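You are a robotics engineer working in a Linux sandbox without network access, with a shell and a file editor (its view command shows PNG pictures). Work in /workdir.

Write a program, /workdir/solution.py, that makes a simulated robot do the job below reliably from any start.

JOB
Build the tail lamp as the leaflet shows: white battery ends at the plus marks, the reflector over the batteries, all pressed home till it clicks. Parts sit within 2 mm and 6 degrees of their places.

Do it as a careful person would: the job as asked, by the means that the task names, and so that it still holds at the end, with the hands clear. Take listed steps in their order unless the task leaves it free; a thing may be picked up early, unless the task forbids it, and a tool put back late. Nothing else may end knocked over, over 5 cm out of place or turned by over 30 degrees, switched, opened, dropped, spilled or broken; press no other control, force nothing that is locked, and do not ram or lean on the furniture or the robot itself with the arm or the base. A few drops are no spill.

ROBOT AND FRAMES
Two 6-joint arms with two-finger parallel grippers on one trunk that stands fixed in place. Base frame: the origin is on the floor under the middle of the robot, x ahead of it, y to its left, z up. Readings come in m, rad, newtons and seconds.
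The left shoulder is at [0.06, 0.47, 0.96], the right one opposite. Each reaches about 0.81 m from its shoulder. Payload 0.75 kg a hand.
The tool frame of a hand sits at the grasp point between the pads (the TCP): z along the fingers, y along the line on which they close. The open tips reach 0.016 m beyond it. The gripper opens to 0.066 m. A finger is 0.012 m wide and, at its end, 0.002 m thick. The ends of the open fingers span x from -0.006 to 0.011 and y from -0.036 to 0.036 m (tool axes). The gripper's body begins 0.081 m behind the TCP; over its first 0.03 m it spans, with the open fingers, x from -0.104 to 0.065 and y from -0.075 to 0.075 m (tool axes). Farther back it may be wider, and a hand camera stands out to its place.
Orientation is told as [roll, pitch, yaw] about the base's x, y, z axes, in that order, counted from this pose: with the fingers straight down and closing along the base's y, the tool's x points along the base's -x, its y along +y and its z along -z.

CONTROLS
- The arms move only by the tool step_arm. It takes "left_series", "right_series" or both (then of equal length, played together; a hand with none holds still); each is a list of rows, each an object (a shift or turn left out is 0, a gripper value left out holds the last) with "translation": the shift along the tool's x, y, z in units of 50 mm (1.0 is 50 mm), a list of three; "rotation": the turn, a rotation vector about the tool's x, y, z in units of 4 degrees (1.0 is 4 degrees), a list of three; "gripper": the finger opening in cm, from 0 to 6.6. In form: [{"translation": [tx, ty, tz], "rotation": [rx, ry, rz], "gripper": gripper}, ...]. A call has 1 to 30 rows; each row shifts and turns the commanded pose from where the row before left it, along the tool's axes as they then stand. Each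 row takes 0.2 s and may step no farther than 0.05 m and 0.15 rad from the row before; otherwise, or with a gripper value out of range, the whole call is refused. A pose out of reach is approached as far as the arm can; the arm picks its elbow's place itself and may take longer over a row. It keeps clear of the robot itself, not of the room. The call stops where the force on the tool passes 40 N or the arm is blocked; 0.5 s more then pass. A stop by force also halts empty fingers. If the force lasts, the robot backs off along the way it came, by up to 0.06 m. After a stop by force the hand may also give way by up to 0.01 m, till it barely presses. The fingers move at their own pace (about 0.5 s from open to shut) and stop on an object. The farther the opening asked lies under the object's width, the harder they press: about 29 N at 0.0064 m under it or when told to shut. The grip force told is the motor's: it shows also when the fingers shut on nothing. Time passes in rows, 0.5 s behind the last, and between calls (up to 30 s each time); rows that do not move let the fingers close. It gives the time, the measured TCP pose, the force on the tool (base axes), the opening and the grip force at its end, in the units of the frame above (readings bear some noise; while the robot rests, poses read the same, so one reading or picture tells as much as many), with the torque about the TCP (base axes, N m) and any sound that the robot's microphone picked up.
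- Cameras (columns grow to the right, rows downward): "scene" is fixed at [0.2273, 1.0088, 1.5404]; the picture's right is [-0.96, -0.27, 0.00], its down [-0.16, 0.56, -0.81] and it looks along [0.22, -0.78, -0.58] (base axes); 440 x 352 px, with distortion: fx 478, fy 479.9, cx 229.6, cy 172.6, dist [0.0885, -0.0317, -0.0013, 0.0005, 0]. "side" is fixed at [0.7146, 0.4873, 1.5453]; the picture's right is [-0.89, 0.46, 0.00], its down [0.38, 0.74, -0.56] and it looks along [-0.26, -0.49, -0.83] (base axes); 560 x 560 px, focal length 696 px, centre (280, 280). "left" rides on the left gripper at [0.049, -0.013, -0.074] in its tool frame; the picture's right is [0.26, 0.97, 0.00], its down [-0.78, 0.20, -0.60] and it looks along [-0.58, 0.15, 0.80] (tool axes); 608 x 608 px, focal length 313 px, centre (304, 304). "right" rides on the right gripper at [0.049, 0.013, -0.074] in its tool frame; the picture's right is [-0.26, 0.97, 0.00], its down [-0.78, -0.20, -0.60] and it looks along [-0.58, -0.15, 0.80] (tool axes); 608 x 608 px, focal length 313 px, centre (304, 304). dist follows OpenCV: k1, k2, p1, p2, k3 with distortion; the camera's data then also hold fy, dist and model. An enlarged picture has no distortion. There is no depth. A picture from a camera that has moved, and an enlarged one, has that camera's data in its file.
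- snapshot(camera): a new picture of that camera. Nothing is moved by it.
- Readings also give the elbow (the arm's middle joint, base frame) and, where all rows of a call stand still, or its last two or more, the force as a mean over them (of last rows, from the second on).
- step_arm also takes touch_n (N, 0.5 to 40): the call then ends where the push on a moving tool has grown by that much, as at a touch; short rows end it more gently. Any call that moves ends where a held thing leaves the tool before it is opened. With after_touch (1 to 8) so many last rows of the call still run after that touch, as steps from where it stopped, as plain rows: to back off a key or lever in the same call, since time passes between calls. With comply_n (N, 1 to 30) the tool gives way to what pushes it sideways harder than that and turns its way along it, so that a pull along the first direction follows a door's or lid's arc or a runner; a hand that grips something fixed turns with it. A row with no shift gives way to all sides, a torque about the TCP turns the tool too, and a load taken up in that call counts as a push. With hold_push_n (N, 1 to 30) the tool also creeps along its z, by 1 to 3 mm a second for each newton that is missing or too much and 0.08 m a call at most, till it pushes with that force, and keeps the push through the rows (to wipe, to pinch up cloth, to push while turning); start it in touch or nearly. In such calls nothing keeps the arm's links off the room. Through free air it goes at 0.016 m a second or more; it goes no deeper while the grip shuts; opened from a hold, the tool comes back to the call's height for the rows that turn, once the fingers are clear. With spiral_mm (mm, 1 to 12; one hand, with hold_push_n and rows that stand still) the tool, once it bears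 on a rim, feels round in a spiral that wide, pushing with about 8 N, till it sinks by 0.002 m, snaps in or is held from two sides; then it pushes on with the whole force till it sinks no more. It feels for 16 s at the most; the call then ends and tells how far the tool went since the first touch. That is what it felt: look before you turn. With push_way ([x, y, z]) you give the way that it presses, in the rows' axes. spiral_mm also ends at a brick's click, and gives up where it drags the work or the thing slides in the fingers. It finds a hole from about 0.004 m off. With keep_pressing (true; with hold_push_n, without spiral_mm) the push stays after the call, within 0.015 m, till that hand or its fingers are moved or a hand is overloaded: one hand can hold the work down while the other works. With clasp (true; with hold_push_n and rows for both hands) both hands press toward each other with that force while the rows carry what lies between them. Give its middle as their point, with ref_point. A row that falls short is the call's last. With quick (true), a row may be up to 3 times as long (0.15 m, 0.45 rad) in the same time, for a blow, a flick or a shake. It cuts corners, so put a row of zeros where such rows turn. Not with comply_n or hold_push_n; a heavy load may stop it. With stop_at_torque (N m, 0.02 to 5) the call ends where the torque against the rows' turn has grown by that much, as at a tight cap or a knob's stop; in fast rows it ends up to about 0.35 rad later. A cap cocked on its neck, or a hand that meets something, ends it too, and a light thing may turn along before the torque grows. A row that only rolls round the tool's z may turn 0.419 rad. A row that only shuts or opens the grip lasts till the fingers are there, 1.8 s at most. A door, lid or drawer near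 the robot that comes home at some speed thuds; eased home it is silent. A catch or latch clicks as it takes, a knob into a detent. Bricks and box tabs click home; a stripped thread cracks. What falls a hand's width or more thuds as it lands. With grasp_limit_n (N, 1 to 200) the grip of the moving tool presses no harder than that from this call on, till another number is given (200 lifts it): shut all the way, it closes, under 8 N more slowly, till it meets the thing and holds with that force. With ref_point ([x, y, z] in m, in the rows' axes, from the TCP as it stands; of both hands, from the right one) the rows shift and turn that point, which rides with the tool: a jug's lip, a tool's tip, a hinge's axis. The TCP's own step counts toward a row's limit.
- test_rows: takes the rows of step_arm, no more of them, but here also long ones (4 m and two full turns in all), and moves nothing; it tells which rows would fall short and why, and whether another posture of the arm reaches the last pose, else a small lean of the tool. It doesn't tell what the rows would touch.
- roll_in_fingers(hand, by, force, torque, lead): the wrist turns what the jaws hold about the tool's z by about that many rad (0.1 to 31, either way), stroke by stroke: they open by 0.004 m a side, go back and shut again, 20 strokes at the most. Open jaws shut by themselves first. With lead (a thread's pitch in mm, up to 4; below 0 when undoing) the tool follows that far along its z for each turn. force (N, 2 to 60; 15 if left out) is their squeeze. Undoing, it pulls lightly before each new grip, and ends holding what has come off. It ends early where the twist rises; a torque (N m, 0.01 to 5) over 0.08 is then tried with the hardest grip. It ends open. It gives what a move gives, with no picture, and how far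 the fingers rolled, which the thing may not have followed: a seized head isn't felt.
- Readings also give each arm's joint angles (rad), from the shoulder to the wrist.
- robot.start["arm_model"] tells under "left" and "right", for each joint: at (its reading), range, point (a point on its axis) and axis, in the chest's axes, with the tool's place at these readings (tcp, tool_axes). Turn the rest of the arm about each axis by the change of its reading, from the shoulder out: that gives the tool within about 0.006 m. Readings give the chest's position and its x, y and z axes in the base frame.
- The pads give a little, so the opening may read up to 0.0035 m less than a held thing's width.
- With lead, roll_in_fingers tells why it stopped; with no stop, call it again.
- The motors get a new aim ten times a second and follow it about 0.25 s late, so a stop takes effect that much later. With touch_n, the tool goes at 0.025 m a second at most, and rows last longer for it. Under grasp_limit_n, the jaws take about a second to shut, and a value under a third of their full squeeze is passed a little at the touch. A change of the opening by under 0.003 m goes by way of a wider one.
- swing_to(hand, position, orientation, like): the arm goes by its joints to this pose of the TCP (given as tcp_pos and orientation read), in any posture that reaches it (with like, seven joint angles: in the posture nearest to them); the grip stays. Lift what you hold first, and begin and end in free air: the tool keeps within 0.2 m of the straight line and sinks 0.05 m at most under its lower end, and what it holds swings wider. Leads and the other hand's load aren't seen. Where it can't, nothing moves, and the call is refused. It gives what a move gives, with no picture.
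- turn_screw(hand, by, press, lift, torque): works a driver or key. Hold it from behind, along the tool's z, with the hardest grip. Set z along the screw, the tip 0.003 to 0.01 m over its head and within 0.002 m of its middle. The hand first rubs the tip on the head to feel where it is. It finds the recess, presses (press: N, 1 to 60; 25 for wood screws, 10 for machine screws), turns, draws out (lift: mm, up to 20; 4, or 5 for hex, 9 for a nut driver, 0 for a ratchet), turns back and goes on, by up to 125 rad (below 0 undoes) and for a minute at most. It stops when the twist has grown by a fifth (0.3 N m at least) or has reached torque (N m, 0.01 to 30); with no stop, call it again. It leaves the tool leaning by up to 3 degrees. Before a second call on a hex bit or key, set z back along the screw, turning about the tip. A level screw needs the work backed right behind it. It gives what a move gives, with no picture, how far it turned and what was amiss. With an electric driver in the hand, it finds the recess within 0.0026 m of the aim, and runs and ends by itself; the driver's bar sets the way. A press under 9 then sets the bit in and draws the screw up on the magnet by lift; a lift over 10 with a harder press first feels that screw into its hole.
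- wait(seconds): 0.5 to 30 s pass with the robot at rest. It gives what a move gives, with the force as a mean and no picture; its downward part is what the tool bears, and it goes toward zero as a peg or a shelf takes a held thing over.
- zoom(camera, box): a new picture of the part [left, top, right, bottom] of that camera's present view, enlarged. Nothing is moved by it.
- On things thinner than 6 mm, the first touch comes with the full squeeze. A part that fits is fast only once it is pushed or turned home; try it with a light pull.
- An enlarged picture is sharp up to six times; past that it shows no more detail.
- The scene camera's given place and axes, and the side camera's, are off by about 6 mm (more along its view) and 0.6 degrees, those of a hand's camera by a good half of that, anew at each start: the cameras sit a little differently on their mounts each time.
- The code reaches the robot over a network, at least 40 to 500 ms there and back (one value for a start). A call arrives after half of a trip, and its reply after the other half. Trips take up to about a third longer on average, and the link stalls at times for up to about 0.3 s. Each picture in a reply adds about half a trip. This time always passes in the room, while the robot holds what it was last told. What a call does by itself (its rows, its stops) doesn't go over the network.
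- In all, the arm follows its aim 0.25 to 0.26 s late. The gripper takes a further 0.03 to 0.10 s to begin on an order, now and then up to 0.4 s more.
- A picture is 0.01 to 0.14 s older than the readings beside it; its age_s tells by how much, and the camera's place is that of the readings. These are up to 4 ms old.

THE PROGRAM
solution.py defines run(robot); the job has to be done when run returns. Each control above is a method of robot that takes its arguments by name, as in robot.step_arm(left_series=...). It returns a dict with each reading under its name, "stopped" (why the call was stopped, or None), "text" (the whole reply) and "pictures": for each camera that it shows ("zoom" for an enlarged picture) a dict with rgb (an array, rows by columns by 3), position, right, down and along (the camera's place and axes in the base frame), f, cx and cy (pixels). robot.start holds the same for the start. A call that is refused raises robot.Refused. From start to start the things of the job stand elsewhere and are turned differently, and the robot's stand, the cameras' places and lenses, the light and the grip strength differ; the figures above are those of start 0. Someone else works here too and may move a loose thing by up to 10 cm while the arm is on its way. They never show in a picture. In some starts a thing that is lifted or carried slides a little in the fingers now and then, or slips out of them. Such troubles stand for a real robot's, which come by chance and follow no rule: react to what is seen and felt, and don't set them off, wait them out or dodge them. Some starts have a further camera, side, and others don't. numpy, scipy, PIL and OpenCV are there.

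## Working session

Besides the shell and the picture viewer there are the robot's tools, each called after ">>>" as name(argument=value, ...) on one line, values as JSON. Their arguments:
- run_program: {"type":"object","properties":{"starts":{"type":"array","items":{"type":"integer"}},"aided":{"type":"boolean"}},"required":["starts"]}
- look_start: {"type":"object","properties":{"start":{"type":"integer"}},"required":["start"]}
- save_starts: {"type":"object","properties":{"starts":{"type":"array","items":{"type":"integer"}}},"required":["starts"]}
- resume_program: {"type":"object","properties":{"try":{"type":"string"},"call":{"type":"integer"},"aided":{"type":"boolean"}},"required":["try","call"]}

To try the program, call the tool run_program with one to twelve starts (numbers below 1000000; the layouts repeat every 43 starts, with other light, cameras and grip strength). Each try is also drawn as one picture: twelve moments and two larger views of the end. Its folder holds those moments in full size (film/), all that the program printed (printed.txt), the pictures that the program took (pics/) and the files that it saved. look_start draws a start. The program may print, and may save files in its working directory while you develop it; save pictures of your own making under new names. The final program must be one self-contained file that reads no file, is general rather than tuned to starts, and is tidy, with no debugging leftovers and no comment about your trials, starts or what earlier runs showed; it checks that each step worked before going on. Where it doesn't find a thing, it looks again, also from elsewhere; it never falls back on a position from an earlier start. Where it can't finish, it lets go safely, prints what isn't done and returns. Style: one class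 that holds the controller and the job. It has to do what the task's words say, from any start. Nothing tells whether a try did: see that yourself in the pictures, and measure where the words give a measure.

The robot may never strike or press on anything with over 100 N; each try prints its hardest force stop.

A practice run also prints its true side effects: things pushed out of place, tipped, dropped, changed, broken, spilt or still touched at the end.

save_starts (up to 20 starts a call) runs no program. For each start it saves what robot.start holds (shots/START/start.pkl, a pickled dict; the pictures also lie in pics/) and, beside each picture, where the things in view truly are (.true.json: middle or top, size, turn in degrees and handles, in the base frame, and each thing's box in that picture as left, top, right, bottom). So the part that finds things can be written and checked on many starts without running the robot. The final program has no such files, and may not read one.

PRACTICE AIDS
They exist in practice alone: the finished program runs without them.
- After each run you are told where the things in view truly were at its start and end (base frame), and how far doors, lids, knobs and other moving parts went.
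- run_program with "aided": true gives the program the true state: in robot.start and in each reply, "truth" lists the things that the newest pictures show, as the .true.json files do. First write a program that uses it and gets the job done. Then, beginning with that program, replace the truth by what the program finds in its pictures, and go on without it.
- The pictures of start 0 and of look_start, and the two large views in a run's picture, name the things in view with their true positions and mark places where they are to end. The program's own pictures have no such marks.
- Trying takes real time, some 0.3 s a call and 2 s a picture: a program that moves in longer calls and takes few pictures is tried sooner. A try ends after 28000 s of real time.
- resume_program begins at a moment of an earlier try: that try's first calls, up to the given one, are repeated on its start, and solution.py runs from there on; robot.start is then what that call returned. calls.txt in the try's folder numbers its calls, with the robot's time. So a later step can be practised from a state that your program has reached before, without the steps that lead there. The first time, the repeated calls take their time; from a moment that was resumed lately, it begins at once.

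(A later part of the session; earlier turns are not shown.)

```bash
cd /workdir && cat src/fit.py src/arms.py
```

```text
from shapes import *

# ---------------------------------------------------------------- fitting shapes to pictures

def view_of(picture):
    """A picture with its lens and its colour gradients."""
    rgb = picture["rgb"]
    soft = cv2.GaussianBlur(np.sqrt(rgb.astype(np.float32) / 255 + 0.02), (0, 0), 0.9)
    return SimpleNamespace(
        rgb=rgb, f=picture["f"], centre=np.array([picture["cx"], picture["cy"]]) - 0.5,
        size=np.array(rgb.shape[1::-1]),
        read=frame(np.c_[picture["right"], picture["down"], picture["along"]], picture["position"]),
        gx=cv2.Sobel(soft, cv2.CV_32F, 1, 0, scale=1 / 8), gy=cv2.Sobel(soft, cv2.CV_32F, 0, 1, scale=1 / 8))


def project(view, points):
    return view.f * points[..., :2] / np.maximum(points[..., 2:], 1e-3) + view.centre


def lookup(image, pixels):
    pixels = np.ascontiguousarray(pixels, np.float32)
    return cv2.remap(image, pixels, None, cv2.INTER_LINEAR, borderMode=cv2.BORDER_REPLICATE)


def visible_edges(view, form, T, covers=()):
    """The edge samples of a shape at T (camera frame) that the view shows."""
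    eye = inv(T)[:3, 3]
    rows = [form.edges]
    if len(form.rods):
        middle, axis, radius = form.rods[:, :3], form.rods[:, 3:6], form.rods[:, 6:]
        out = eye - middle
        out -= axis * (out * axis).sum(1, keepdims=True)
        sine = np.minimum(radius / np.linalg.norm(out, axis=1, keepdims=True), 1)
        for side in (1, -1):
            way = unit(out) * sine + side * np.cross(axis, unit(out)) * np.sqrt(1 - sine ** 2)
            rows.append(np.c_[middle + radius * way, axis])
    rows = np.vstack(rows)
    seen = carry(T, rows[:, :3])
    pixels = project(view, seen)
    keep = (seen[:, 2] > 0.02) & (pixels > 4).all(1) & (pixels < view.size - 5).all(1)
    keep &= np.abs((unit(rows[:, :3] - eye) * rows[:, 3:]).sum(1)) < 0.95
    keep[keep] = ~hidden(seen[keep], np.zeros(3), covers, 0.7 * MM)
    keep[keep] = ~hidden(rows[keep, :3], eye, form.solids, -0.12 * MM)
    return rows[keep], keep


def edge_geometry(view, rows, T):
    """Each sample's pixel, its normal, and how a twist of the shape moves it along that."""
    seen = carry(T, rows[:, :3])
    pixels = project(view, seen)
    along = unit(project(view, seen + 1e-4 * rows[:, 3:] @ T[:3, :3].T) - pixels)
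    normals = np.c_[along[:, 1], -along[:, 0]]
    pull = np.c_[normals, -(normals * seen[:, :2]).sum(1) / seen[:, 2]] * view.f / seen[:, 2:]
    pull = pull @ T[:3, :3]
    return pixels, normals, np.c_[pull, np.cross(rows[:, :3], pull)]


def edge_peaks(view, pixels, normals, reach, count=5):
    """Offsets and strengths of the picture's edges along each normal."""
    steps = np.arange(-reach - 1, reach + 2)
    across = pixels[:, None] + steps[:, None] * normals[:, None]
    along = np.c_[-normals[:, 1], normals[:, 0]][:, None]
    gx = sum(lookup(view.gx, across + s * along) for s in (-1.5, 0, 1.5)) / 3
    gy = sum(lookup(view.gy, across + s * along) for s in (-1.5, 0, 1.5)) / 3
    nx, ny = normals[:, None, None, 0], normals[:, None, None, 1]
    power = np.linalg.norm(gx * nx + gy * ny, axis=2)
    skew = np.linalg.norm(gy * nx - gx * ny, axis=2)
    left, middle, right = power[:, :-2], power[:, 1:-1], power[:, 2:]
    clean = np.maximum(middle - 1.5 * skew[:, 1:-1], 0)
    strength = np.where((middle > left) & (middle >= right), clean ** 2 / (clean + 0.006) / (clean + 0.02), 0)
    offset = steps[1:-1] + 0.5 * (left - right) / np.minimum(left - 2 * middle + right, -1e-9)
    best = np.argsort(-strength, axis=1)[:, :count]
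    return np.take_along_axis(offset, best, 1), np.take_along_axis(strength, best, 1)


def doubt(across, up, tilt, yaw):
    """Standard deviations of a pose in its own axes, from mm and degrees."""
    return np.array([across * MM, across * MM, up * MM, tilt * DEG, tilt * DEG, yaw * DEG])


def fit_shape(view, form, guess, spread, covers=(), reach=12, start=None):
    """Move a shape from its guessed pose (camera frame) onto the picture's edges."""
    T = (guess if start is None else start).copy()
    prior = np.diag(1 / spread ** 2)
    result = SimpleNamespace(T=T, score=0.0, count=0, weight=np.zeros((6, 6)))
    for stage, span in enumerate([reach, max(reach // 2, 4), 4]):
        rows, _ = visible_edges(view, form, T, covers)
        if len(rows) < 15:
            return result
        pixels, normals, moves = edge_geometry(view, rows, T)
        offset, strength = edge_peaks(view, pixels, normals, span)
        away = twist(inv(guess) @ T)
        step = np.zeros(6)
        widths = np.geomspace(span / 3.5, max(span / 8, 0.6), 7)
        if stage == 0:
            grid = np.arange(-span, span + 1, 1.5)
            shifts = np.stack(np.meshgrid(grid, grid), -1).reshape(-1, 2)
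            bins = np.arange(-2 * span, 2 * span + 1)
            table = (strength[:, :, None] * np.exp(-0.5 * ((offset[:, :, None] - bins) / 1.5) ** 2)).max(1)
            index = np.rint(shifts @ normals.T).astype(int) + 2 * span
            votes = table[np.arange(len(rows)), index].sum(1) * (1 - 0.1 * (shifts ** 2).sum(1) / span ** 2)
            wanted = normals @ shifts[votes.argmax()]
            step = np.linalg.solve(0.05 * moves.T @ moves + prior, 0.05 * moves.T @ wanted)
        for width in widths:
            miss = offset - (moves @ step)[:, None]
            weight = strength * np.exp(-0.5 * (miss / width) ** 2)
            weight /= weight.sum(1, keepdims=True) + 0.25
            trust = 0.15 / width ** 2
            normal = trust * (moves * weight.sum(1)[:, None]).T @ moves + prior
            step = np.linalg.solve(normal, trust * moves.T @ (weight * offset).sum(1) - prior @ away)
        T = T @ untwist(step)
    miss = offset - (moves @ step)[:, None]
    return SimpleNamespace(T=T, score=(strength * np.exp(-0.5 * miss ** 2)).max(1).mean(), count=len(rows),
                           weight=normal - prior)


def merit(fit):
    return fit.score * np.sqrt(fit.count)


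def best_fit(view, form, guess, spread, covers=(), tries=1):
    """The best of several fits that begin at different poses round the guess."""
    scale = view.f / max(guess[2, 3], 0.05)
    reach = int(np.clip(2 * spread[:3].max() * scale, 8, 40))
    scatter = np.random.default_rng(0).normal(size=(tries, 6)) * 0.6
    scatter[0] = 0
    fits = [fit_shape(view, form, guess, spread, covers, reach, guess @ untwist(s * spread)) for s in scatter]
    fits = sorted(fits, key=merit)[-2:]
    return max((fit_shape(view, form, guess, spread, covers, 8, f.T) for f in fits), key=merit)
from fit import *

# ---------------------------------------------------------------- kinematics

JOINTS = [0, 1, 3, 4, 5, 6]
TOOL_DOWN = np.diag([-1.0, 1.0, -1.0])
TIP = np.array([4.5, 0.0, 16.0]) * MM
STRAIGHT_ELBOW = 0.33
TABLE_GUESS = 0.74


def chain_of(model, chest):
    """An arm's joint axes and its tool's pose at known joint angles, in the base frame."""
    points = carry(chest, np.array(model["point"])[JOINTS])
    home = chest @ frame(np.array(model["tool_axes"]).T, model["tcp"])
    upper, fore = points[2] - points[1], points[4] - points[2]
    return SimpleNamespace(
        at=np.array(model["at"])[JOINTS], limits=np.array(model["range"])[JOINTS], points=points,
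        axes=unit(np.array(model["axis"])[JOINTS]) @ chest[:3, :3].T, home=home, shoulder=points[1],
        wrist=carry(inv(home), points[4]), lengths=np.linalg.norm([upper, fore], axis=1))


def turned(axis, angle):
    return cv2.Rodrigues(axis * angle)[0]


def angle_about(axis, a, b):
    return np.arctan2(axis @ np.cross(a, b), a @ b - (axis @ a) * (axis @ b))


def forward(chain, q):
    """The tool's pose, and its shift and turn for each joint (base axes)."""
    R, t = np.eye(3), np.zeros(3)
    axes, points = np.zeros((6, 3)), np.zeros((6, 3))
    for j in range(6):
        axes[j], points[j] = R @ chain.axes[j], R @ chain.points[j] + t
        R = R @ turned(chain.axes[j], q[j] - chain.at[j])
        t = points[j] - R @ chain.points[j]
    T = np.eye(4)
    T[:3, :3], T[:3, 3] = R @ chain.home[:3, :3], R @ chain.home[:3, 3] + t
    return T, np.vstack([np.cross(axes, T[:3, 3] - points).T, axes.T])


def gap(goal, T):
    """The shift and turn (base axes) from a pose to a goal."""
    return np.r_[goal[:3, 3] - T[:3, 3], Rotation.from_matrix(goal[:3, :3] @ T[:3, :3].T).as_rotvec()]


def polish(chain, goal, q, rounds=3):
    for _ in range(rounds):
        T, moves = forward(chain, q)
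        q = q + np.linalg.solve(moves.T @ moves + 1e-8 * np.eye(6), moves.T @ gap(goal, T))
    return q


def inverse(chain, goal):
    """Joint angles with the elbow up for a pose of the tool, or None if it is out of reach."""
    axes, points, (a, b) = chain.axes, chain.points, chain.lengths
    wrist = carry(goal, chain.wrist) - chain.shoulder
    cosine = (wrist @ wrist - a * a - b * b) / (2 * a * b)
    if abs(cosine) > 0.998:
        return None
    upper, fore = points[2] - points[1], points[4] - points[2]
    change = np.zeros(6)
    change[0] = angle_about(axes[0], upper + fore, wrist)
    bend = angle_about(axes[2], upper, fore)
    change[2] = np.sign(bend) * np.arccos(cosine) - bend
    R = turned(axes[0], change[0])
    change[1] = angle_about(axes[1], upper + turned(axes[2], change[2]) @ fore, R.T @ wrist)
    R = R @ turned(axes[1], change[1]) @ turned(axes[2], change[2])
    rest = R.T @ goal[:3, :3] @ chain.home[:3, :3].T
    bend = angle_about(axes[4], axes[3], axes[5])
    change[4] = np.sign(bend) * np.arccos(np.clip(axes[3] @ rest @ axes[5], -1, 1)) - bend
    R = turned(axes[4], change[4])
    change[3] = angle_about(axes[3], R @ axes[5], rest @ axes[5])
    change[5] = angle_about(axes[5], axes[4], (turned(axes[3], change[3]) @ R).T @ rest @ axes[4])
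    return polish(chain, goal, wrap(chain.at + change), 1)


def pinch(x=0.0, y=0.0, z=0.0, yaw=0.0, lean=0.0):
    """The tool's pose with its fingertips at a point (mm) and the camera on the side that yaw gives.

    A positive lean lowers the camera and moves it outward."""
    return shift(x, y, z) @ pose(yaw=yaw, pitch=lean) @ pose(roll=np.pi) @ pose(*-TIP)
```

```bash
cd /workdir && cat src/parts.py src/calib.py
```

```text
from arms import *

# ---------------------------------------------------------------- the lamp's parts and the fingers

def base_shape():
    plate, wall, well = outline(58, 29, 4.8), outline(54, 25, 2), outline(51.5, 22.5)
    edges = [loop(plate, 0), loop(plate, 4.9), loop(wall, 4.9), loop(wall, 10.9), loop(well, 10.9), loop(well, 5)]
    solids, rods = [prism(plate, 0, 4.9)] + fence((54, 25), (51.5, 22.5), 0, 10.9), []
    for y in (13, -13):
        rail = outline(16.9, 3, x=29.1, y=y)
        edges += [loop(rail, 11.9), loop(rail, 5), loop(disc(0.85, 16, y, 8), 16.9)]
        solids.append(prism(rail, 0, 11.9))
        rods.append(rod([16, y, 12], [16, y, 15], 1.6))
        blocks = [(outline(0.76, 5, x=x, y=y), 17.8) for x in (-49.85, 3.81)]
        for x in (-41, -5):
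            blocks += [(outline(2.8, 0.97, x=x, y=y + side * 8.58), 13.8) for side in (1, -1)]
            edges.append(loop(outline(2.8, 7.6, x=x, y=y), 6.5))
        for block, top in blocks:
            edges += [loop(block, top), posts(block, 5, top)]
            solids.append(prism(block, 0, top))
        edges += [loop(outline(1.11, 0.62, x=-34.87, y=y - 0.67), 5),
                  loop(outline(2.1, 0.4, x=-12.05, y=y), 5), loop(outline(0.4, 2.1, x=-12.05, y=y), 5)]
        edges += [line([x + side * 2.75, y - 2.7, 5], [x + side * 0.69, y + 2.9, 5], 1)
                  for x in (-26.74, -21.15) for side in (1, -1)]
    return shape(edges, solids, rods)


def battery_shape():
    rings = [loop(disc(7, count=32), z) for z in (-25, 9, 23.7)] + [loop(disc(2.5, count=12), 25)]
    upright = shape(rings, [prism(disc(6.95, count=16), -25, 23.7)], [rod([0, 0, -25], [0, 0, 23.7], 7)])
    return moved(upright, pose(pitch=90 * DEG))


def circuit_shape():
    plate, chip = outline(19, 19, 1.5), outline(3.5, 5, x=-12.5)
    edges = [loop(plate, 0, 1), loop(plate, 1.6, 1), loop(chip, 1.6, 1), loop(chip, 3.3, 1)]
    edges += [loop(disc(r, -13, y, count), 1.6) for y in (13, -13) for r, count in ((2, 12), (3.42, 16))]
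    leds = (-11.5, 0, 11.5)
    edges += [loop(disc(2.5, 6, y, 12), 1.6) for y in leds]
    solids = [prism(plate, 0, 1.6), prism(chip, 0, 3.3)] + [prism(disc(2.3, 6, y, 8), 0, 9.5) for y in leds]
    return shape(edges, solids, [rod([6, y, 1.6], [6, y, 7.5], 2.5) for y in leds])


def mirror_shape():
    block = outline(11, 18.5)
    holes = [loop(disc(5.15, 0, y, 24), 10) for y in (-11.5, 0, 11.5)]
    return shape([loop(block, 0, 1), loop(block, 10, 1), posts(block, 0, 10)] + holes, [prism(block, 0, 10)])


def seal_shape():
    rings = [loop(ring, z) for ring in (outline(58, 29, 5), outline(54.27, 25.27, 1.8)) for z in (0, 2)]
    return shape(rings, fence((58, 29), (54.27, 25.27), 0, 2))


def lens_shape():
    body, rims = outline(58, 29, 4.8), (outline(28.6, 24.6, 3, x=-26), outline(26.5, 22.5, 2, x=-26))
    edges = [loop(body, 0), loop(body, 24)] + [loop(rim, z) for rim in rims for z in (24, 26)]
    return shape(edges, [prism(body, 0, 24)] + fence((28.6, 24.6), (26.5, 22.5), 24, 26, -26))


def reflector_shape():
    plate = outline(26, 22, 2)
    return shape([loop(plate, 0, 1), loop(plate, 7, 1)], [prism(plate, 0, 7)])


def fingers_shape(opening):
    """The two fingers in the tool frame, for an opening in m."""
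    edges, solids = [], []
    for side in (1, -1):
        def at(x, z, out=0.0):
            return [x, side * (opening / MM / 2 + 0.1075 * (15 - z) + 0.019 * x + out), z]

        front, back, apex = at(9.38, 16.27), at(-0.48, 15.89), at(3.03, -1.28)
        edges += [line(front, back, 0.5), line(front, at(16.05, -20), 1), line(back, at(-22.5, -45), 1),
                  line(apex, at(6.48, -20), 1), line(apex, at(-12.86, -45), 1),
                  line(at(9.07, 16.27, 2.23), at(15.45, -15, 12.1), 1)]
        blade = [(9.4, 16.3, 2.2), (-0.5, 15.9, 2.2), (18, -30, 16), (-26, -55, 18), (18, -55, 18)]
        heel = [(18, -30, 16), (26, -41, 17), (26, -49, 18), (19, -56, 18), (19, -81, 18), (-20, -81, 18), (-26, -55, 18)]
        solids += [hull([at(x, z, out) for x, z, thick in part for out in (0, thick)]) for part in (blade, heel)]
    return shape(edges, solids)


def kind(form, half, foot, top, turnable):
    """A part's shape, half sizes and heights in mm, and whether it fits turned end for end."""
    return SimpleNamespace(form=form, half=np.array(half, float), foot=foot, top=top, turnable=turnable)


KINDS = {
    "base": kind(base_shape(), (58, 29), 0, 18, False),
    "battery": kind(battery_shape(), (25, 7), -7, 7, False),
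    "circuit board": kind(circuit_shape(), (19, 19), 0, 10, False),
    "mirror block": kind(mirror_shape(), (11, 18.5), 0, 10, True),
    "seal": kind(seal_shape(), (58, 29), 0, 2, True),
    "lens": kind(lens_shape(), (58, 29), 0, 26, False),
    "reflector": kind(reflector_shape(), (26, 22), 0, 7, True),
}
from parts import *

# ---------------------------------------------------------------- what the pictures tell of the arms

ERROR_SIZES = np.r_[np.full(6, 0.04), 1e-4, 0.04, 0.04, 1e-4, 0.04, 1e-4, doubt(1, 1, 0.3, 0.3)]
SIGHTING_NOISE = doubt(0.5, 0.5, 0.25, 0.25)


def true_tool(arm, q):
    """The tool's pose for read joint angles, and how the joints' and the mount's errors move it."""
    offset, sag, mount = np.split(arm.errors, 3)
    load = forward(arm.chain, q)[1][2]
    T, moves = forward(arm.chain, q + offset + sag * load)
    return T @ untwist(mount), np.c_[moves, moves * load, np.kron(np.eye(2), T[:3, :3])]


def read_joints(arm, goal):
    """The joint readings at which the tool truly has a pose, or None if there are none."""
    offset, sag, mount = np.split(arm.errors, 3)
    q = inverse(arm.chain, goal @ inv(untwist(mount)))
    if q is None:
        return None
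    q = q - offset - sag * forward(arm.chain, q - offset)[1][2]
    low, high = arm.chain.limits.T
    return q if np.all((q > low + 0.06) & (q < high - 0.06)) and q[2] > STRAIGHT_ELBOW else None


def adjust(arms, sightings, table):
    """Fit the arms' errors and the poses of the sighted things to all sightings. Returns the table's height."""
    spots = list({id(s.spot): s.spot for s in sightings}.values())
    column = {id(spot): 37 + 6 * k for k, spot in enumerate(spots)}
    size = 37 + 6 * len(spots)
    for _ in range(4):
        normal, pull = np.zeros((size, size)), np.zeros(size)

        def add(columns, slope, miss, weight):
            normal[np.ix_(columns, columns)] += slope.T @ weight @ slope
            pull[columns] -= slope.T @ weight @ miss

        for arm in arms:
            add(18 * arm.index + np.arange(18), np.eye(18), arm.errors, np.diag(ERROR_SIZES ** -2))
        add([36], np.eye(1), np.array([table - TABLE_GUESS]), np.eye(1) / (4 * MM) ** 2)
        for spot in spots:
            slope = np.c_[np.eye(6), -np.eye(6)[2]]
            miss = np.r_[0, 0, spot.pose[2, 3] - table - spot.height, spot.pose[2, 1], -spot.pose[2, 0], 0]
            add(np.r_[column[id(spot)] + np.arange(6), 36], slope, miss, np.diag(spot.slack ** -2))
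        for s in sightings:
            tool, moves = true_tool(s.arm, s.q)
            seen = tool @ s.arm.eye @ s.T
            moves[:3] += np.cross(moves[3:].T, seen[:3, 3] - tool[:3, 3]).T
            miss = twist(inv(s.spot.pose) @ seen)
            weight = s.weight @ np.linalg.inv(np.eye(6) + SIGHTING_NOISE[:, None] ** 2 * s.weight)
            add(np.r_[18 * s.arm.index + np.arange(18), column[id(s.spot)] + np.arange(6)],
                np.c_[np.kron(np.eye(2), s.spot.pose[:3, :3].T) @ moves, -np.eye(6)],
                miss, weight / (1 + miss @ weight @ miss / 20))
        step = np.linalg.solve(normal, pull)
        for arm in arms:
            arm.errors = arm.errors + step[18 * arm.index:18 * arm.index + 18]
        for spot in spots:
            spot.pose = spot.pose @ untwist(step[column[id(spot)]:][:6])
        table += step[36]
    return table
```

```bash
cd /workdir && cat src/job.py
```

```text
from calib import *

# ---------------------------------------------------------------- the controller and the job

STIFFNESS = np.array([43, 265, 227, 10, 37, 10])  # N m per rad
SAG = np.array([0, 12, 6, 3.3, 3.3, 0]) / STIFFNESS  # rad per m of lever
FRICTION = np.array([4, 12, 9, 1, 1, 4]) * 1e-3  # rad that a sliding joint trails its aim
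SCATTER = np.array([1.5, 3, 4, 2, 3.5, 3]) * 1e-3  # rad round the place where it comes to rest
RUN_UP = np.array([6, 8, 10, 12, 14, 14]) * 1e-3  # rad that make sure that it breaks loose
CARRY_HEIGHT = 55 * MM


def lifted(T, height):
    return pose(z=height) @ T


def tip_of(T):
    return carry(T, TIP)


def corners(part_kind):
    return np.array([[x, y, z] for x, y in outline(*part_kind.half) for z in (part_kind.foot, part_kind.top)]) * MM


class LampBuilder:
    def __init__(self, robot):
        self.robot = robot
        start = robot.start
        chest = frame(np.array(start["chest axes"]).T, start["chest position"])
        self.arms = [
            SimpleNamespace(name=name, index=index, chain=chain_of(start["arm_model"][name], chest),
                            errors=np.zeros(18), lag=np.c_[np.zeros(6), SAG, FRICTION], held=None,
                            lag_doubt=np.array([np.diag([4e-3, 0.3 * s, 0.3 * f + 1e-3]) ** 2 for s, f in zip(SAG, FRICTION)]))
            for index, name in enumerate(("left", "right"))]
        self.table = TABLE_GUESS
        self.sightings = []
        self.clicks = 0
        self.note(start)
        for arm in self.arms:
            arm.aim = arm.q.copy()
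            arm.eye = inv(forward(arm.chain, arm.q)[0]) @ view_of(start["pictures"][arm.name]).read

    # ------------------------------------------------------------ moving

    def note(self, reply):
        for arm in self.arms:
            turn = Rotation.from_euler("xyz", reply[f"{arm.name}_orientation"]).as_matrix()
            q = np.array(reply[f"{arm.name}_joint angles"])[JOINTS]
            T, moves = forward(arm.chain, q)
            miss = gap(frame(turn @ TOOL_DOWN, reply[f"{arm.name}_tcp_pos"]), T)
            weight = np.array([15, 15, 15, 1, 1, 1]) ** 2
            arm.q = q + np.linalg.solve(moves.T * weight @ moves + np.eye(6), moves.T * weight @ miss)
            arm.width = reply[f"{arm.name}_width"]
            arm.force = np.array(reply[f"{arm.name}_force"])
        self.reply = reply

    def tool(self, arm):
        return true_tool(arm, arm.q)[0]

    def lag_terms(self, arm, q, ways):
        """What a joint's lag behind its aim grows with: a bias, the weight's lever and the way it slides."""
        return np.c_[np.ones(6), forward(arm.chain, q)[1][2], ways]

    def aim_for(self, arm, q, ways=np.zeros(6)):
        return q + (arm.lag * self.lag_terms(arm, q, ways)).sum(1)

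    def drive(self, arm, aims, opening=None, speed=25 * MM, **options):
        """Lead the joints' aims through the given angles. Returns whether nothing stopped the arm."""
        path = [arm.aim]
        for aim in aims:
            change = aim - path[-1]
            moves = forward(arm.chain, aim)[1] @ change
            count = max(np.linalg.norm(moves[:3]) / speed, np.linalg.norm(moves[3:]) / 0.1, np.abs(change).max() / 0.12)
            path += list(np.linspace(path[-1], aim, int(count) + 2)[1:])
        poses = [forward(arm.chain, aim)[0] for aim in path + path[-1:]]
        steps = [twist(inv(a) @ b) for a, b in zip(poses, poses[1:])]
        rows = [{"translation": (s[:3] / (50 * MM)).tolist(), "rotation": (s[3:] / (4 * DEG)).tolist()} for s in steps]
        if opening is not None:
            rows[0]["gripper"] = float(np.clip(opening * 100, 0, 6.6))
        for first in range(0, len(rows), 30):
            self.note(self.robot.step_arm(**{f"{arm.name}_series": rows[first:first + 30]}, **options))
            if self.reply["stopped"]:
                arm.aim = self.aim_for(arm, arm.q)
                arm.lag_doubt[:, 0, 0] += 1e-4
                return False
        arm.aim = path[-1]
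        return True

    def follow(self, arm, path, opening=None, speed=25 * MM):
        """Take the joints through free air along a path, and learn how far they trail their aims."""
        changes = np.diff([arm.q, *path], axis=0)
        ways = np.sign(changes) * (np.abs(changes) > 1e-3)
        aims = [self.aim_for(arm, q, way) for q, way in zip([arm.q, *path], [ways[0], *ways])]
        arm.lag_doubt[:, 0, 0] += (5e-4 + min(0.01 * np.abs(path[-1] - arm.q).max(), 4e-3)) ** 2
        if not self.drive(arm, aims, opening, speed):
            return False
        terms = self.lag_terms(arm, arm.q, ways[-1])
        for j in np.flatnonzero(ways[-1]):
            spread = arm.lag_doubt[j] @ terms[j]
            gain = spread / (terms[j] @ spread + SCATTER[j] ** 2)
            arm.lag[j] += gain * np.clip(arm.aim[j] - arm.q[j] - arm.lag[j] @ terms[j], -0.02, 0.02)
            arm.lag_doubt[j] -= np.outer(gain, spread)
        return True

    def miss_of(self, arm, goal, point):
        """How far a point of the tool (its pose in the tool frame) is from its goal, in the goal's axes."""
        T, moves = true_tool(arm, arm.q)
        here, back = T @ point, np.kron(np.eye(2), goal[:3, :3].T)
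        moves = moves[:, :6]
        moves[:3] += np.cross(moves[3:].T, here[:3, 3] - T[:3, 3]).T
        return back @ gap(goal, here), back @ moves

    def nudge(self, arm, goal, point, tolerance):
        """Correct a small miss with as few joints as will do, since each one that moves adds scatter."""
        miss, moves = self.miss_of(arm, goal, point)
        lifts = (goal[:3, :3] @ moves[:3])[2]
        miss, moves = miss / tolerance, moves / tolerance[:, None]
        choices = []
        for bits in range(1, 64):
            used = (bits >> np.arange(6)) & 1
            slope = moves * used
            change = np.linalg.solve(slope.T @ slope + 30 * np.eye(6), slope.T @ miss)
            choices.append((((miss - slope @ change) ** 2).sum() + 0.03 * ((slope * SCATTER) ** 2).sum() + 0.1 * used.sum(),
                            bits, change))
        change = min(choices)[2]
        ways = np.sign(np.where(np.abs(lifts) > 0.1, -lifts, change)) * (change != 0)
        run_up = np.where(change * ways > RUN_UP, 0, ways * (np.minimum(change * ways, 0) - RUN_UP))
        path = [arm.q + run_up, arm.q + change]
        return self.follow(arm, path if run_up.any() else path[1:], speed=5 * MM)

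    def home_in(self, arm, goal, point, tolerance, tries=12):
        """Nudge until the readings put a point of the tool at its goal."""
        for _ in range(tries):
            if np.all(np.abs(self.miss_of(arm, goal, point)[0]) < tolerance):
                return True
            self.nudge(arm, goal, point, tolerance)
        return False

    def bear_down(self, arm, force, point):
        """Aim so that a point of the tool pushes straight down with a force."""
        here = pose(*(self.tool(arm) @ point)[:3, 3])
        lifts = self.miss_of(arm, here, point)[1][2]
        ways = -np.sign(lifts) * (np.abs(lifts) > 0.1)
        rest = self.aim_for(arm, arm.q, ways)
        return self.drive(arm, [rest, rest - force * lifts / STIFFNESS], speed=4 * MM)

    def grip(self, arm, opening):
        self.note(self.robot.step_arm(**{f"{arm.name}_series": [{"gripper": float(np.clip(opening * 100, 0, 6.6))}, {}, {}]}))

    def joints(self, arm, goal):
        q = read_joints(arm, goal)
        if q is None:
            raise OutOfReach
        return q

    def glide(self, arm, goal, opening=None, speed=10 * MM):
        """Move the tool along a short, nearly straight way."""
        return self.follow(arm, [self.joints(arm, goal)], opening, speed)

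    def travel(self, arm, goal, opening=None):
        """Move the tool to a pose by a way that stays above the things on the table."""
        path = [arm.q, self.joints(arm, goal)]
        level = self.table + CARRY_HEIGHT
        ends = [self.tool(arm), goal]
        highs = [self.joints(arm, lifted(T, max(level - tip_of(T)[2], 0))) for T in ends]
        way = list(np.linspace(*highs, int(np.abs(highs[1] - highs[0]).max() / 0.15) + 2))
        for k, q in enumerate(way):
            T, moves = true_tool(arm, q)
            way[k] = q + np.eye(6)[1] * max(level - tip_of(T)[2], 0) / moves[2, 1]
        way = [q for q, before in zip(way + path[1:], path[:1] + way) if np.abs(q - before).max() > 5e-3]
        return self.follow(arm, way or path[1:], opening)

    # ------------------------------------------------------------ seeing

    def picture(self, arm, points=None):
        """A new view of a hand's camera, enlarged round the given points (camera frame)."""
        if points is not None:
            lens = arm.lens
            pixels = np.clip(project(lens, points), 0, lens.size)
            low, high = pixels.min(0), pixels.max(0)
            side = int(np.clip((high - low).max() + 40, 150, lens.size.min()))
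            left, top = np.clip((low + high - side) / 2, 0, lens.size - side).astype(int).tolist()
            if side < 0.85 * lens.size.min():
                box = [left, top, left + side, top + side]
                return view_of(self.robot.zoom(camera=arm.name, box=box)["pictures"]["zoom"])
        return view_of(self.robot.snapshot(camera=arm.name)["pictures"][arm.name])

    def find_fingertips(self, arm):
        """Measure where the hand's camera truly sits from the open fingers that it shows."""
        arm.lens = self.picture(arm)
        fingers = shape([fingers_shape(arm.width).edges], [])
        fit = best_fit(arm.lens, moved(fingers, inv(arm.eye)), np.eye(4), np.array([2, 2, 4] + [5] * 3) * MM, tries=10)
        arm.eye = arm.eye @ inv(fit.T)
        return fit.score

    def camera(self, arm):
        return self.tool(arm) @ arm.eye

    def finger_covers(self, arm):
        return moved(fingers_shape(arm.width), inv(arm.eye)).solids

    def record(self, arm, part, fit):
        """Keep a sighting of a resting part, in place of any from the same posture."""
        self.sightings = [s for s in self.sightings
                          if s.spot is not part.spot or s.arm is not arm or np.abs(s.q - arm.q).max() > 0.03]
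        self.sightings.append(SimpleNamespace(arm=arm, q=arm.q, spot=part.spot, T=fit.T, weight=fit.weight))
        self.table = adjust(self.arms, self.sightings, self.table)
```

```bash
cd /workdir && cat exp/common.py exp/e4.py; cat lay.py dev.py mont.py
```

```text
import pickle,time,json
np.set_printoptions(precision=2,suppress=True,linewidth=200)
SC=np.array([MM]*3+[DEG]*3)
class OutOfReach(Exception): pass
NAMES={'lamp base':'base','red lens':'lens','white seal':'seal','circuit board':'circuit board','red reflector':'reflector','mirror block':'mirror block','green battery':'battery'}
def draw(view,items,gam=0.65):
    im=np.ascontiguousarray((255*(view.rgb[...,::-1]/255.)**gam).astype('uint8'))
    cols=[(0,255,0),(255,0,255),(255,255,0),(0,255,255),(255,0,0)]
    for k,it in enumerate(items):
        rows,_=visible_edges(view,it[0],it[1],it[2] if len(it)>2 else ())
        for u in project(view,carry(it[1],rows[:,:3])):
            cv2.circle(im,(int(u[0]*16),int(u[1]*16)),10,cols[k%5],-1,cv2.LINE_AA,4)
    return im
_n=[0]
def show(tag,view,items):
    _n[0]+=1; cv2.imwrite(f'd{_n[0]:03d}_{tag}.jpg'.replace(' ','_'),draw(view,items))
def truth_parts(start):
    out=[]
    for t in start['truth']:
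        if t['name'] in NAMES:
            n=NAMES[t['name']]; z=.757 if n=='battery' else t['foot_top_z'][0]
            sl=np.array([1,1,.3*MM,.2*DEG,.2*DEG,1.]) if n!='battery' else np.array([1,1,1*MM,.2*DEG,6*DEG,1.])
            out.append(SimpleNamespace(name=n,kind=KINDS[n],spot=SimpleNamespace(pose=pose(*t['centre'][:2],z,t['yaw']*DEG),height=z-.74,slack=sl)))
    return out
def sight(b,arm,part,spread,tries=1,tag=None):
    G=inv(b.camera(arm))@part.spot.pose; v=b.picture(arm,carry(G,corners(part.kind)*1.2)); cov=b.finger_covers(arm)
    f=best_fit(v,part.kind.form,G,spread,cov,tries)
    if tag: show(tag,v,[(part.kind.form,f.T,cov)])
    return f,twist(inv(G)@f.T)/SC
def say(b,tag):
    r=b.reply
    if r.get('heard') or r['stopped']: print('    >>>',tag,r.get('heard'),r['stopped'])
def calibrate(b,arm,base):
    for k,(z,yaw,lean) in enumerate([(110,0,10),(110,180,10),(70,0,20),(70,180,20),(70,90,20),(70,-90,20)]):
        try: b.travel(arm,base.spot.pose@pinch(0,0,z,yaw*DEG+np.pi,lean*DEG))
        except OutOfReach: continue
        n=sum(s.arm is arm for s in b.sightings)
        f,d=sight(b,arm,base,doubt(12,8,3,4) if n<1 else doubt(4,3,1,2),16 if n<1 else 5); print('cal',round(f.score,2),f.count,d); b.record(arm,base,f)
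def park(b,arm): b.travel(arm,pinch(250,400*(1-2*arm.index),950,np.pi))
def pick(b,arm,part,x,z,yaw,lean,width):
    G=pinch(x,0,z,yaw,lean); pt=inv(G)@shift(x,0,z); at=lambda h:part.spot.pose@shift(x,0,z+h); top=part.kind.top-z
    b.travel(arm,at(top+40)@inv(pt),.066)
    f,d=sight(b,arm,part,doubt(4,2,1,2),8,'see_'+part.name); b.record(arm,part,f); print(part.name,'far',round(f.score,2),f.count,d)
    b.glide(arm,at(top+7)@inv(pt)); b.home_in(arm,at(top+7),pt,doubt(1.5,3,1.5,1))
    f,d=sight(b,arm,part,doubt(1.5,1,.7,1),3); b.record(arm,part,f); print(part.name,'near',round(f.score,2),f.count,d)
    b.grip(arm,min(width+14,66)*MM)
    b.home_in(arm,at(top+7),pt,doubt(1,3,1.2,.8))
    b.glide(arm,at(.5)@inv(pt),speed=4*MM); m0=b.miss_of(arm,at(0),pt)[0]/SC
    ok=b.home_in(arm,at(0),pt,doubt(2.5,1.1,2,2),6); print('  down',m0,b.miss_of(arm,at(0),pt)[0]/SC,ok)
    part.grip=inv(b.tool(arm))@part.spot.pose
    b.grip(arm,0); say(b,'shut'); print('  width',arm.width,b.reply[arm.name+'_grasp_force'])
    cur=inv(G)@np.eye(4); g=twist(inv(cur)@part.grip); g[[1,3,5]]=0; part.grip=cur@untwist(g)
    b.glide(arm,lifted(b.tool(arm),.03))
    G=inv(arm.eye)@part.grip; v=b.picture(arm,carry(G,corners(part.kind))); cov=b.finger_covers(arm)
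    f=best_fit(v,part.kind.form,G,doubt(1.5,1,2,1),cov,5); show('held_'+part.name,v,[(part.kind.form,f.T,cov)]); print('  held',round(f.score,2),f.count,twist(inv(G)@f.T)/SC,arm.width)
    part.grip=arm.eye@f.T
def both(b,arm,part,base,form,tag=None,sp=1):
    Gh=inv(arm.eye)@part.grip; Gb=inv(b.camera(arm))@base.spot.pose; cov=b.finger_covers(arm)
    v=b.picture(arm,np.vstack([carry(Gh,corners(part.kind)),carry(Gb,corners(base.kind))]))
    fh=best_fit(v,part.kind.form,Gh,doubt(.7,.7,1,.5),cov,2); cb=cov+moved(part.kind.form,fh.T).solids
    fb=best_fit(v,form,Gb,doubt(sp,sp*.7,.4*sp,.5*sp),cb,3)
    if tag: show(tag,v,[(part.kind.form,fh.T,cov),(form,fb.T,cb)])
    part.grip=arm.eye@fh.T; base.spot.pose=b.camera(arm)@fb.T
    return 'held %.2f %d %s base %.2f %d %s'%(fh.score,fh.count,twist(inv(Gh)@fh.T)/SC,fb.score,fb.count,twist(inv(Gb)@fb.T)/SC)
def run(robot):
    b=LampBuilder(robot); L,R=b.arms; P=truth_parts(robot.start); get=lambda n:[p for p in P if p.name==n]; base=get('base')[0]
    park(b,L); park(b,R); print(b.find_fingertips(L),b.find_fingertips(R))
    calibrate(b,L,base); park(b,L); calibrate(b,R,base)
    form=base.kind.form; last=R
    bats=get('battery')
    for part,arm,seat,entry,(x,z,yaws,lean,w),tol in[(bats[0],R,shift(-23,13,13.5),11.5,(0,-2,(0,180),0,14),.6),(bats[1],R,shift(-23,-13,13.5),11.5,(0,-2,(0,180),0,14),.6),
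        (get('circuit board')[0],L,shift(29,0,12),5,(0,-1,(180,0),0,38),.5),(get('mirror block')[0],L,shift(35,0,13.6),8.5,(0,4,(180,0),0,37),.6),(get('seal')[0],L,shift(0,0,5),6,(0,-1,(0,180),0,58),.25),
        (get('lens')[0],L,shift(0,0,7),4,(0,15,(0,180),25,58),.3),(get('reflector')[0],L,shift(-26,0,31),2,(0,3.7,(0,180),0,44),.3)]:
        if arm is not last: park(b,last); last=arm
        for lean,yaw in[(lean+l,y) for l in(0,6,-6,12,-12,18,-18) for y in yaws]:
            G=pinch(x,0,z,yaw*DEG,lean*DEG)
            if all(read_joints(arm,lifted(T@G,h)) is not None for T in(part.spot.pose,base.spot.pose@seat) for h in(0,.05)): break
        print('=====',part.name,lean,yaw)
        pick(b,arm,part,x,z,yaw*DEG,lean*DEG,w)
        at=lambda h:base.spot.pose@seat@shift(z=h); miss=lambda h:-b.miss_of(arm,at(h),part.grip)[0]/SC
        b.travel(arm,at(entry+18)@inv(part.grip)); print('  high',both(b,arm,part,base,form,'high',2.5))
        b.home_in(arm,at(entry+18),part.grip,doubt(1.5,3,1.5,1)); b.glide(arm,at(entry+4)@inv(part.grip),speed=4*MM)
        T=np.array([tol*MM,tol*MM,1.5*MM,1.2*DEG,1.2*DEG,tol*MM/part.kind.half.max()/MM]); 
        for k in range(6):
            t0=b.reply['clock']; b.home_in(arm,at(entry+2.5),part.grip,T,15); s=both(b,arm,part,base,form,'low' if k==0 else None); print('  low',s,'\n      miss',miss(entry+2.5),b.reply['clock']-t0)
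            if np.all(np.abs(miss(entry+2.5))*SC<T): break
        b.glide(arm,at(-1)@inv(part.grip),speed=2*MM); say(b,'down'); print('  in',miss(0),arm.force,both(b,arm,part,base,form,'in'),'\n      miss',miss(0))
        for F in(5,12,22):
            b.bear_down(arm,F,part.grip); say(b,f'press {F}'); print('      miss',F,miss(0),arm.force,arm.width)
        print('  pressed',both(b,arm,part,base,form,'pressed'),miss(0))
        b.drive(arm,[b.aim_for(arm,arm.q)],speed=6*MM); b.grip(arm,(w+4)*MM); say(b,'open')
        b.glide(arm,lifted(b.tool(arm),.04)); b.grip(arm,.066)
        print('  after',[(t['name'],t['centre'],t['foot_top_z'],t['tilt']) for t in robot.snapshot(camera=arm.name)['truth'] if NAMES.get(t['name']) in('base',part.name)])
        mv=moved(part.kind.form,seat); form=shape([form.edges]+([mv.edges] if part.name!='battery' else[]),form.solids+mv.solids,[form.rods]); base.kind=kind(form,(58,29),0,18 if part.name!='lens' else 33,False)
        f,d=sight(b,arm,base,doubt(2,1,.5,1),3,'after'); base.spot=SimpleNamespace(pose=b.camera(arm)@f.T,height=0,slack=base.spot.slack)
    park(b,L)
from dev import *
import json
def things(n):
    th={}
    for c in('side','scene','left','right'):
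        for t in json.load(open(f'shots/{n}/pics/000_{c}.true.json'))['things']: th[(t['name'],tuple(t['centre']))]=t
    return list(th.values())
if __name__=='__main__':
  ims=[]
  for n in range(20):
    im=np.full((400,400,3),255,np.uint8); P=lambda p:(int(200-p[1]*400),int(380-p[0]*400))
    for y in(.47,-.47):
        cv2.circle(im,P((.06,y)),int(.59*400),(200,200,200),1)
    for t in things(n):
        col={'lamp base':(0,0,0),'red lens':(0,0,200),'white seal':(200,200,0),'circuit board':(0,150,0),'red reflector':(0,0,255),'mirror block':(255,0,255),'green battery':(0,200,0),'ribbed board':(50,120,170)}.get(t['name'],(150,150,150))
        c=carry(truthT(t),np.c_[outline(t['size'][0]/2,t['size'][1]/2),np.zeros(4)])
        cv2.polylines(im,[np.array([P(p) for p in c])],True,col,1,cv2.LINE_AA)
        if t['name']=='mirror block': print(n,t['centre'],t['yaw'],end=' | ')
    cv2.putText(im,str(n),(5,20),0,.7,(0,0,0),2); ims.append(im[40:360,40:360].copy()); cv2.putText(ims[-1],str(n),(5,20),0,.7,(0,0,0),2)
  mont(ims,'v/a.png',5,320)
import sys; sys.path.insert(0,'/workdir/src')
import pickle, shapes
from fit import *
from mont import mont
from scipy.optimize import least_squares
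np.set_printoptions(precision=2,suppress=True,linewidth=200)
def draw(view,items,gam=0.65,s=1):
    im=(255*(view.rgb[...,::-1]/255.)**gam).astype('uint8')
    im=cv2.resize(im,None,fx=s,fy=s,interpolation=cv2.INTER_CUBIC)
    cols=[(0,255,0),(255,0,255),(255,255,0),(0,255,255),(255,0,0)]
    for k,it in enumerate(items):
        rows,_=visible_edges(view,it[0],it[1],it[2] if len(it)>2 else ())
        for u in project(view,carry(it[1],rows[:,:3])):
            u=(u+.5)*s-.5
            cv2.circle(im,(int(u[0]*16),int(u[1]*16)),12,cols[k%5],-1,cv2.LINE_AA,4)
    return im
def truthT(t):
    return pose(t['centre'][0],t['centre'][1],t['foot_top_z'][0],t['yaw']*DEG)
def allrows(form,T):
    eye=inv(T)[:3,3]; rows=[form.edges]
    if len(form.rods):
        middle, axis, radius = form.rods[:, :3], form.rods[:, 3:6], form.rods[:, 6:]
        out = eye - middle
        out -= axis * (out * axis).sum(1, keepdims=True)
        sine = np.minimum(radius / np.linalg.norm(out, axis=1, keepdims=True), 1)
        for side in (1, -1):
            way = unit(out) * sine + side * np.cross(axis, unit(out)) * np.sqrt(1 - sine ** 2)
            rows.append(np.c_[middle + radius * way, axis])
    return np.vstack(rows)
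_pieces=shapes.pieces
def frozen(build,P):
    cnt=[]
    def rec(l,s): cnt.append(_pieces(l,s)); return cnt[-1]
    shapes.pieces=rec; build(P); shapes.pieces=_pieces
    def b(Q):
        it=iter(cnt); shapes.pieces=lambda l,s: next(it)
        f=build(Q); shapes.pieces=_pieces; return f
    return b
def fitparams(build,P,free,views,Ts,widths=(3,2,1.5,1,1,0.8,0.7,0.7),covers=None,fixT=False):
    P=dict(P); Ts=list(Ts)
    for w in widths:
      for rep in range(2):
        b=frozen(build,P); f0=b(P); fs=[b({**P,k:P[k]+0.01}) for k in free]
        n=len(free); H=np.zeros((n+6*len(views),)*2); g=np.zeros(len(H))
        for i,(v,T) in enumerate(zip(views,Ts)):
            rows,keep=visible_edges(v,f0,T,covers[i] if covers else ())
            px,nn,mv=edge_geometry(v,rows,T)
            off,st=edge_peaks(v,px,nn,int(3*w+2))
            Jp=np.array([((allrows(f,T)[keep,:3]-rows[:,:3])*mv[:,:3]).sum(1)/0.01 for f in fs]).T
            A=np.zeros((len(rows),len(H))); A[:,:n]=Jp; A[:,n+6*i:n+6*i+6]=mv
            W=st*np.exp(-.5*(off/w)**2); W/=W.sum(1,keepdims=True)+.25
            H+=(A*W.sum(1)[:,None]).T@A; g+=A.T@(W*off).sum(1)
        H[np.arange(n),np.arange(n)]+=3
        H[np.arange(n,len(H)),np.arange(n,len(H))]+=1e12 if fixT else 10
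        d=np.linalg.solve(H,g)
        for k,x in zip(free,d): P[k]+=x
        Ts=[T@untwist(d[n+6*i:n+6*i+6]) for i,T in enumerate(Ts)]
    sd=np.sqrt(np.diag(np.linalg.inv(H)))
    print(', '.join(f'{k}={P[k]:.2f}({s:.2f})' for k,s in zip(free,sd)))
    return P,Ts
import cv2,numpy as np,sys
def mont(fs,out,cols=3,sz=608):
    ims=[]
    for f in fs:
        im=cv2.imread(f) if isinstance(f,str) else f
        h,w=im.shape[:2]; s=sz/max(h,w)
        im=cv2.resize(im,(int(w*s),int(h*s)),interpolation=cv2.INTER_AREA if s<1 else cv2.INTER_CUBIC)
        c=np.zeros((sz,sz,3),np.uint8); c[:im.shape[0],:im.shape[1]]=im
        if isinstance(f,str): cv2.putText(c,f.split('/')[-1][:-4],(4,16),0,0.55,(0,255,255),1)
        ims.append(c)
    while len(ims)%cols: ims.append(ims[0]*0)
    cv2.imwrite(out,np.vstack([np.hstack(ims[i:i+cols]) for i in range(0,len(ims),cols)]))
if __name__=='__main__':
    mont(sys.argv[4:],sys.argv[1],int(sys.argv[2]),int(sys.argv[3]))
```

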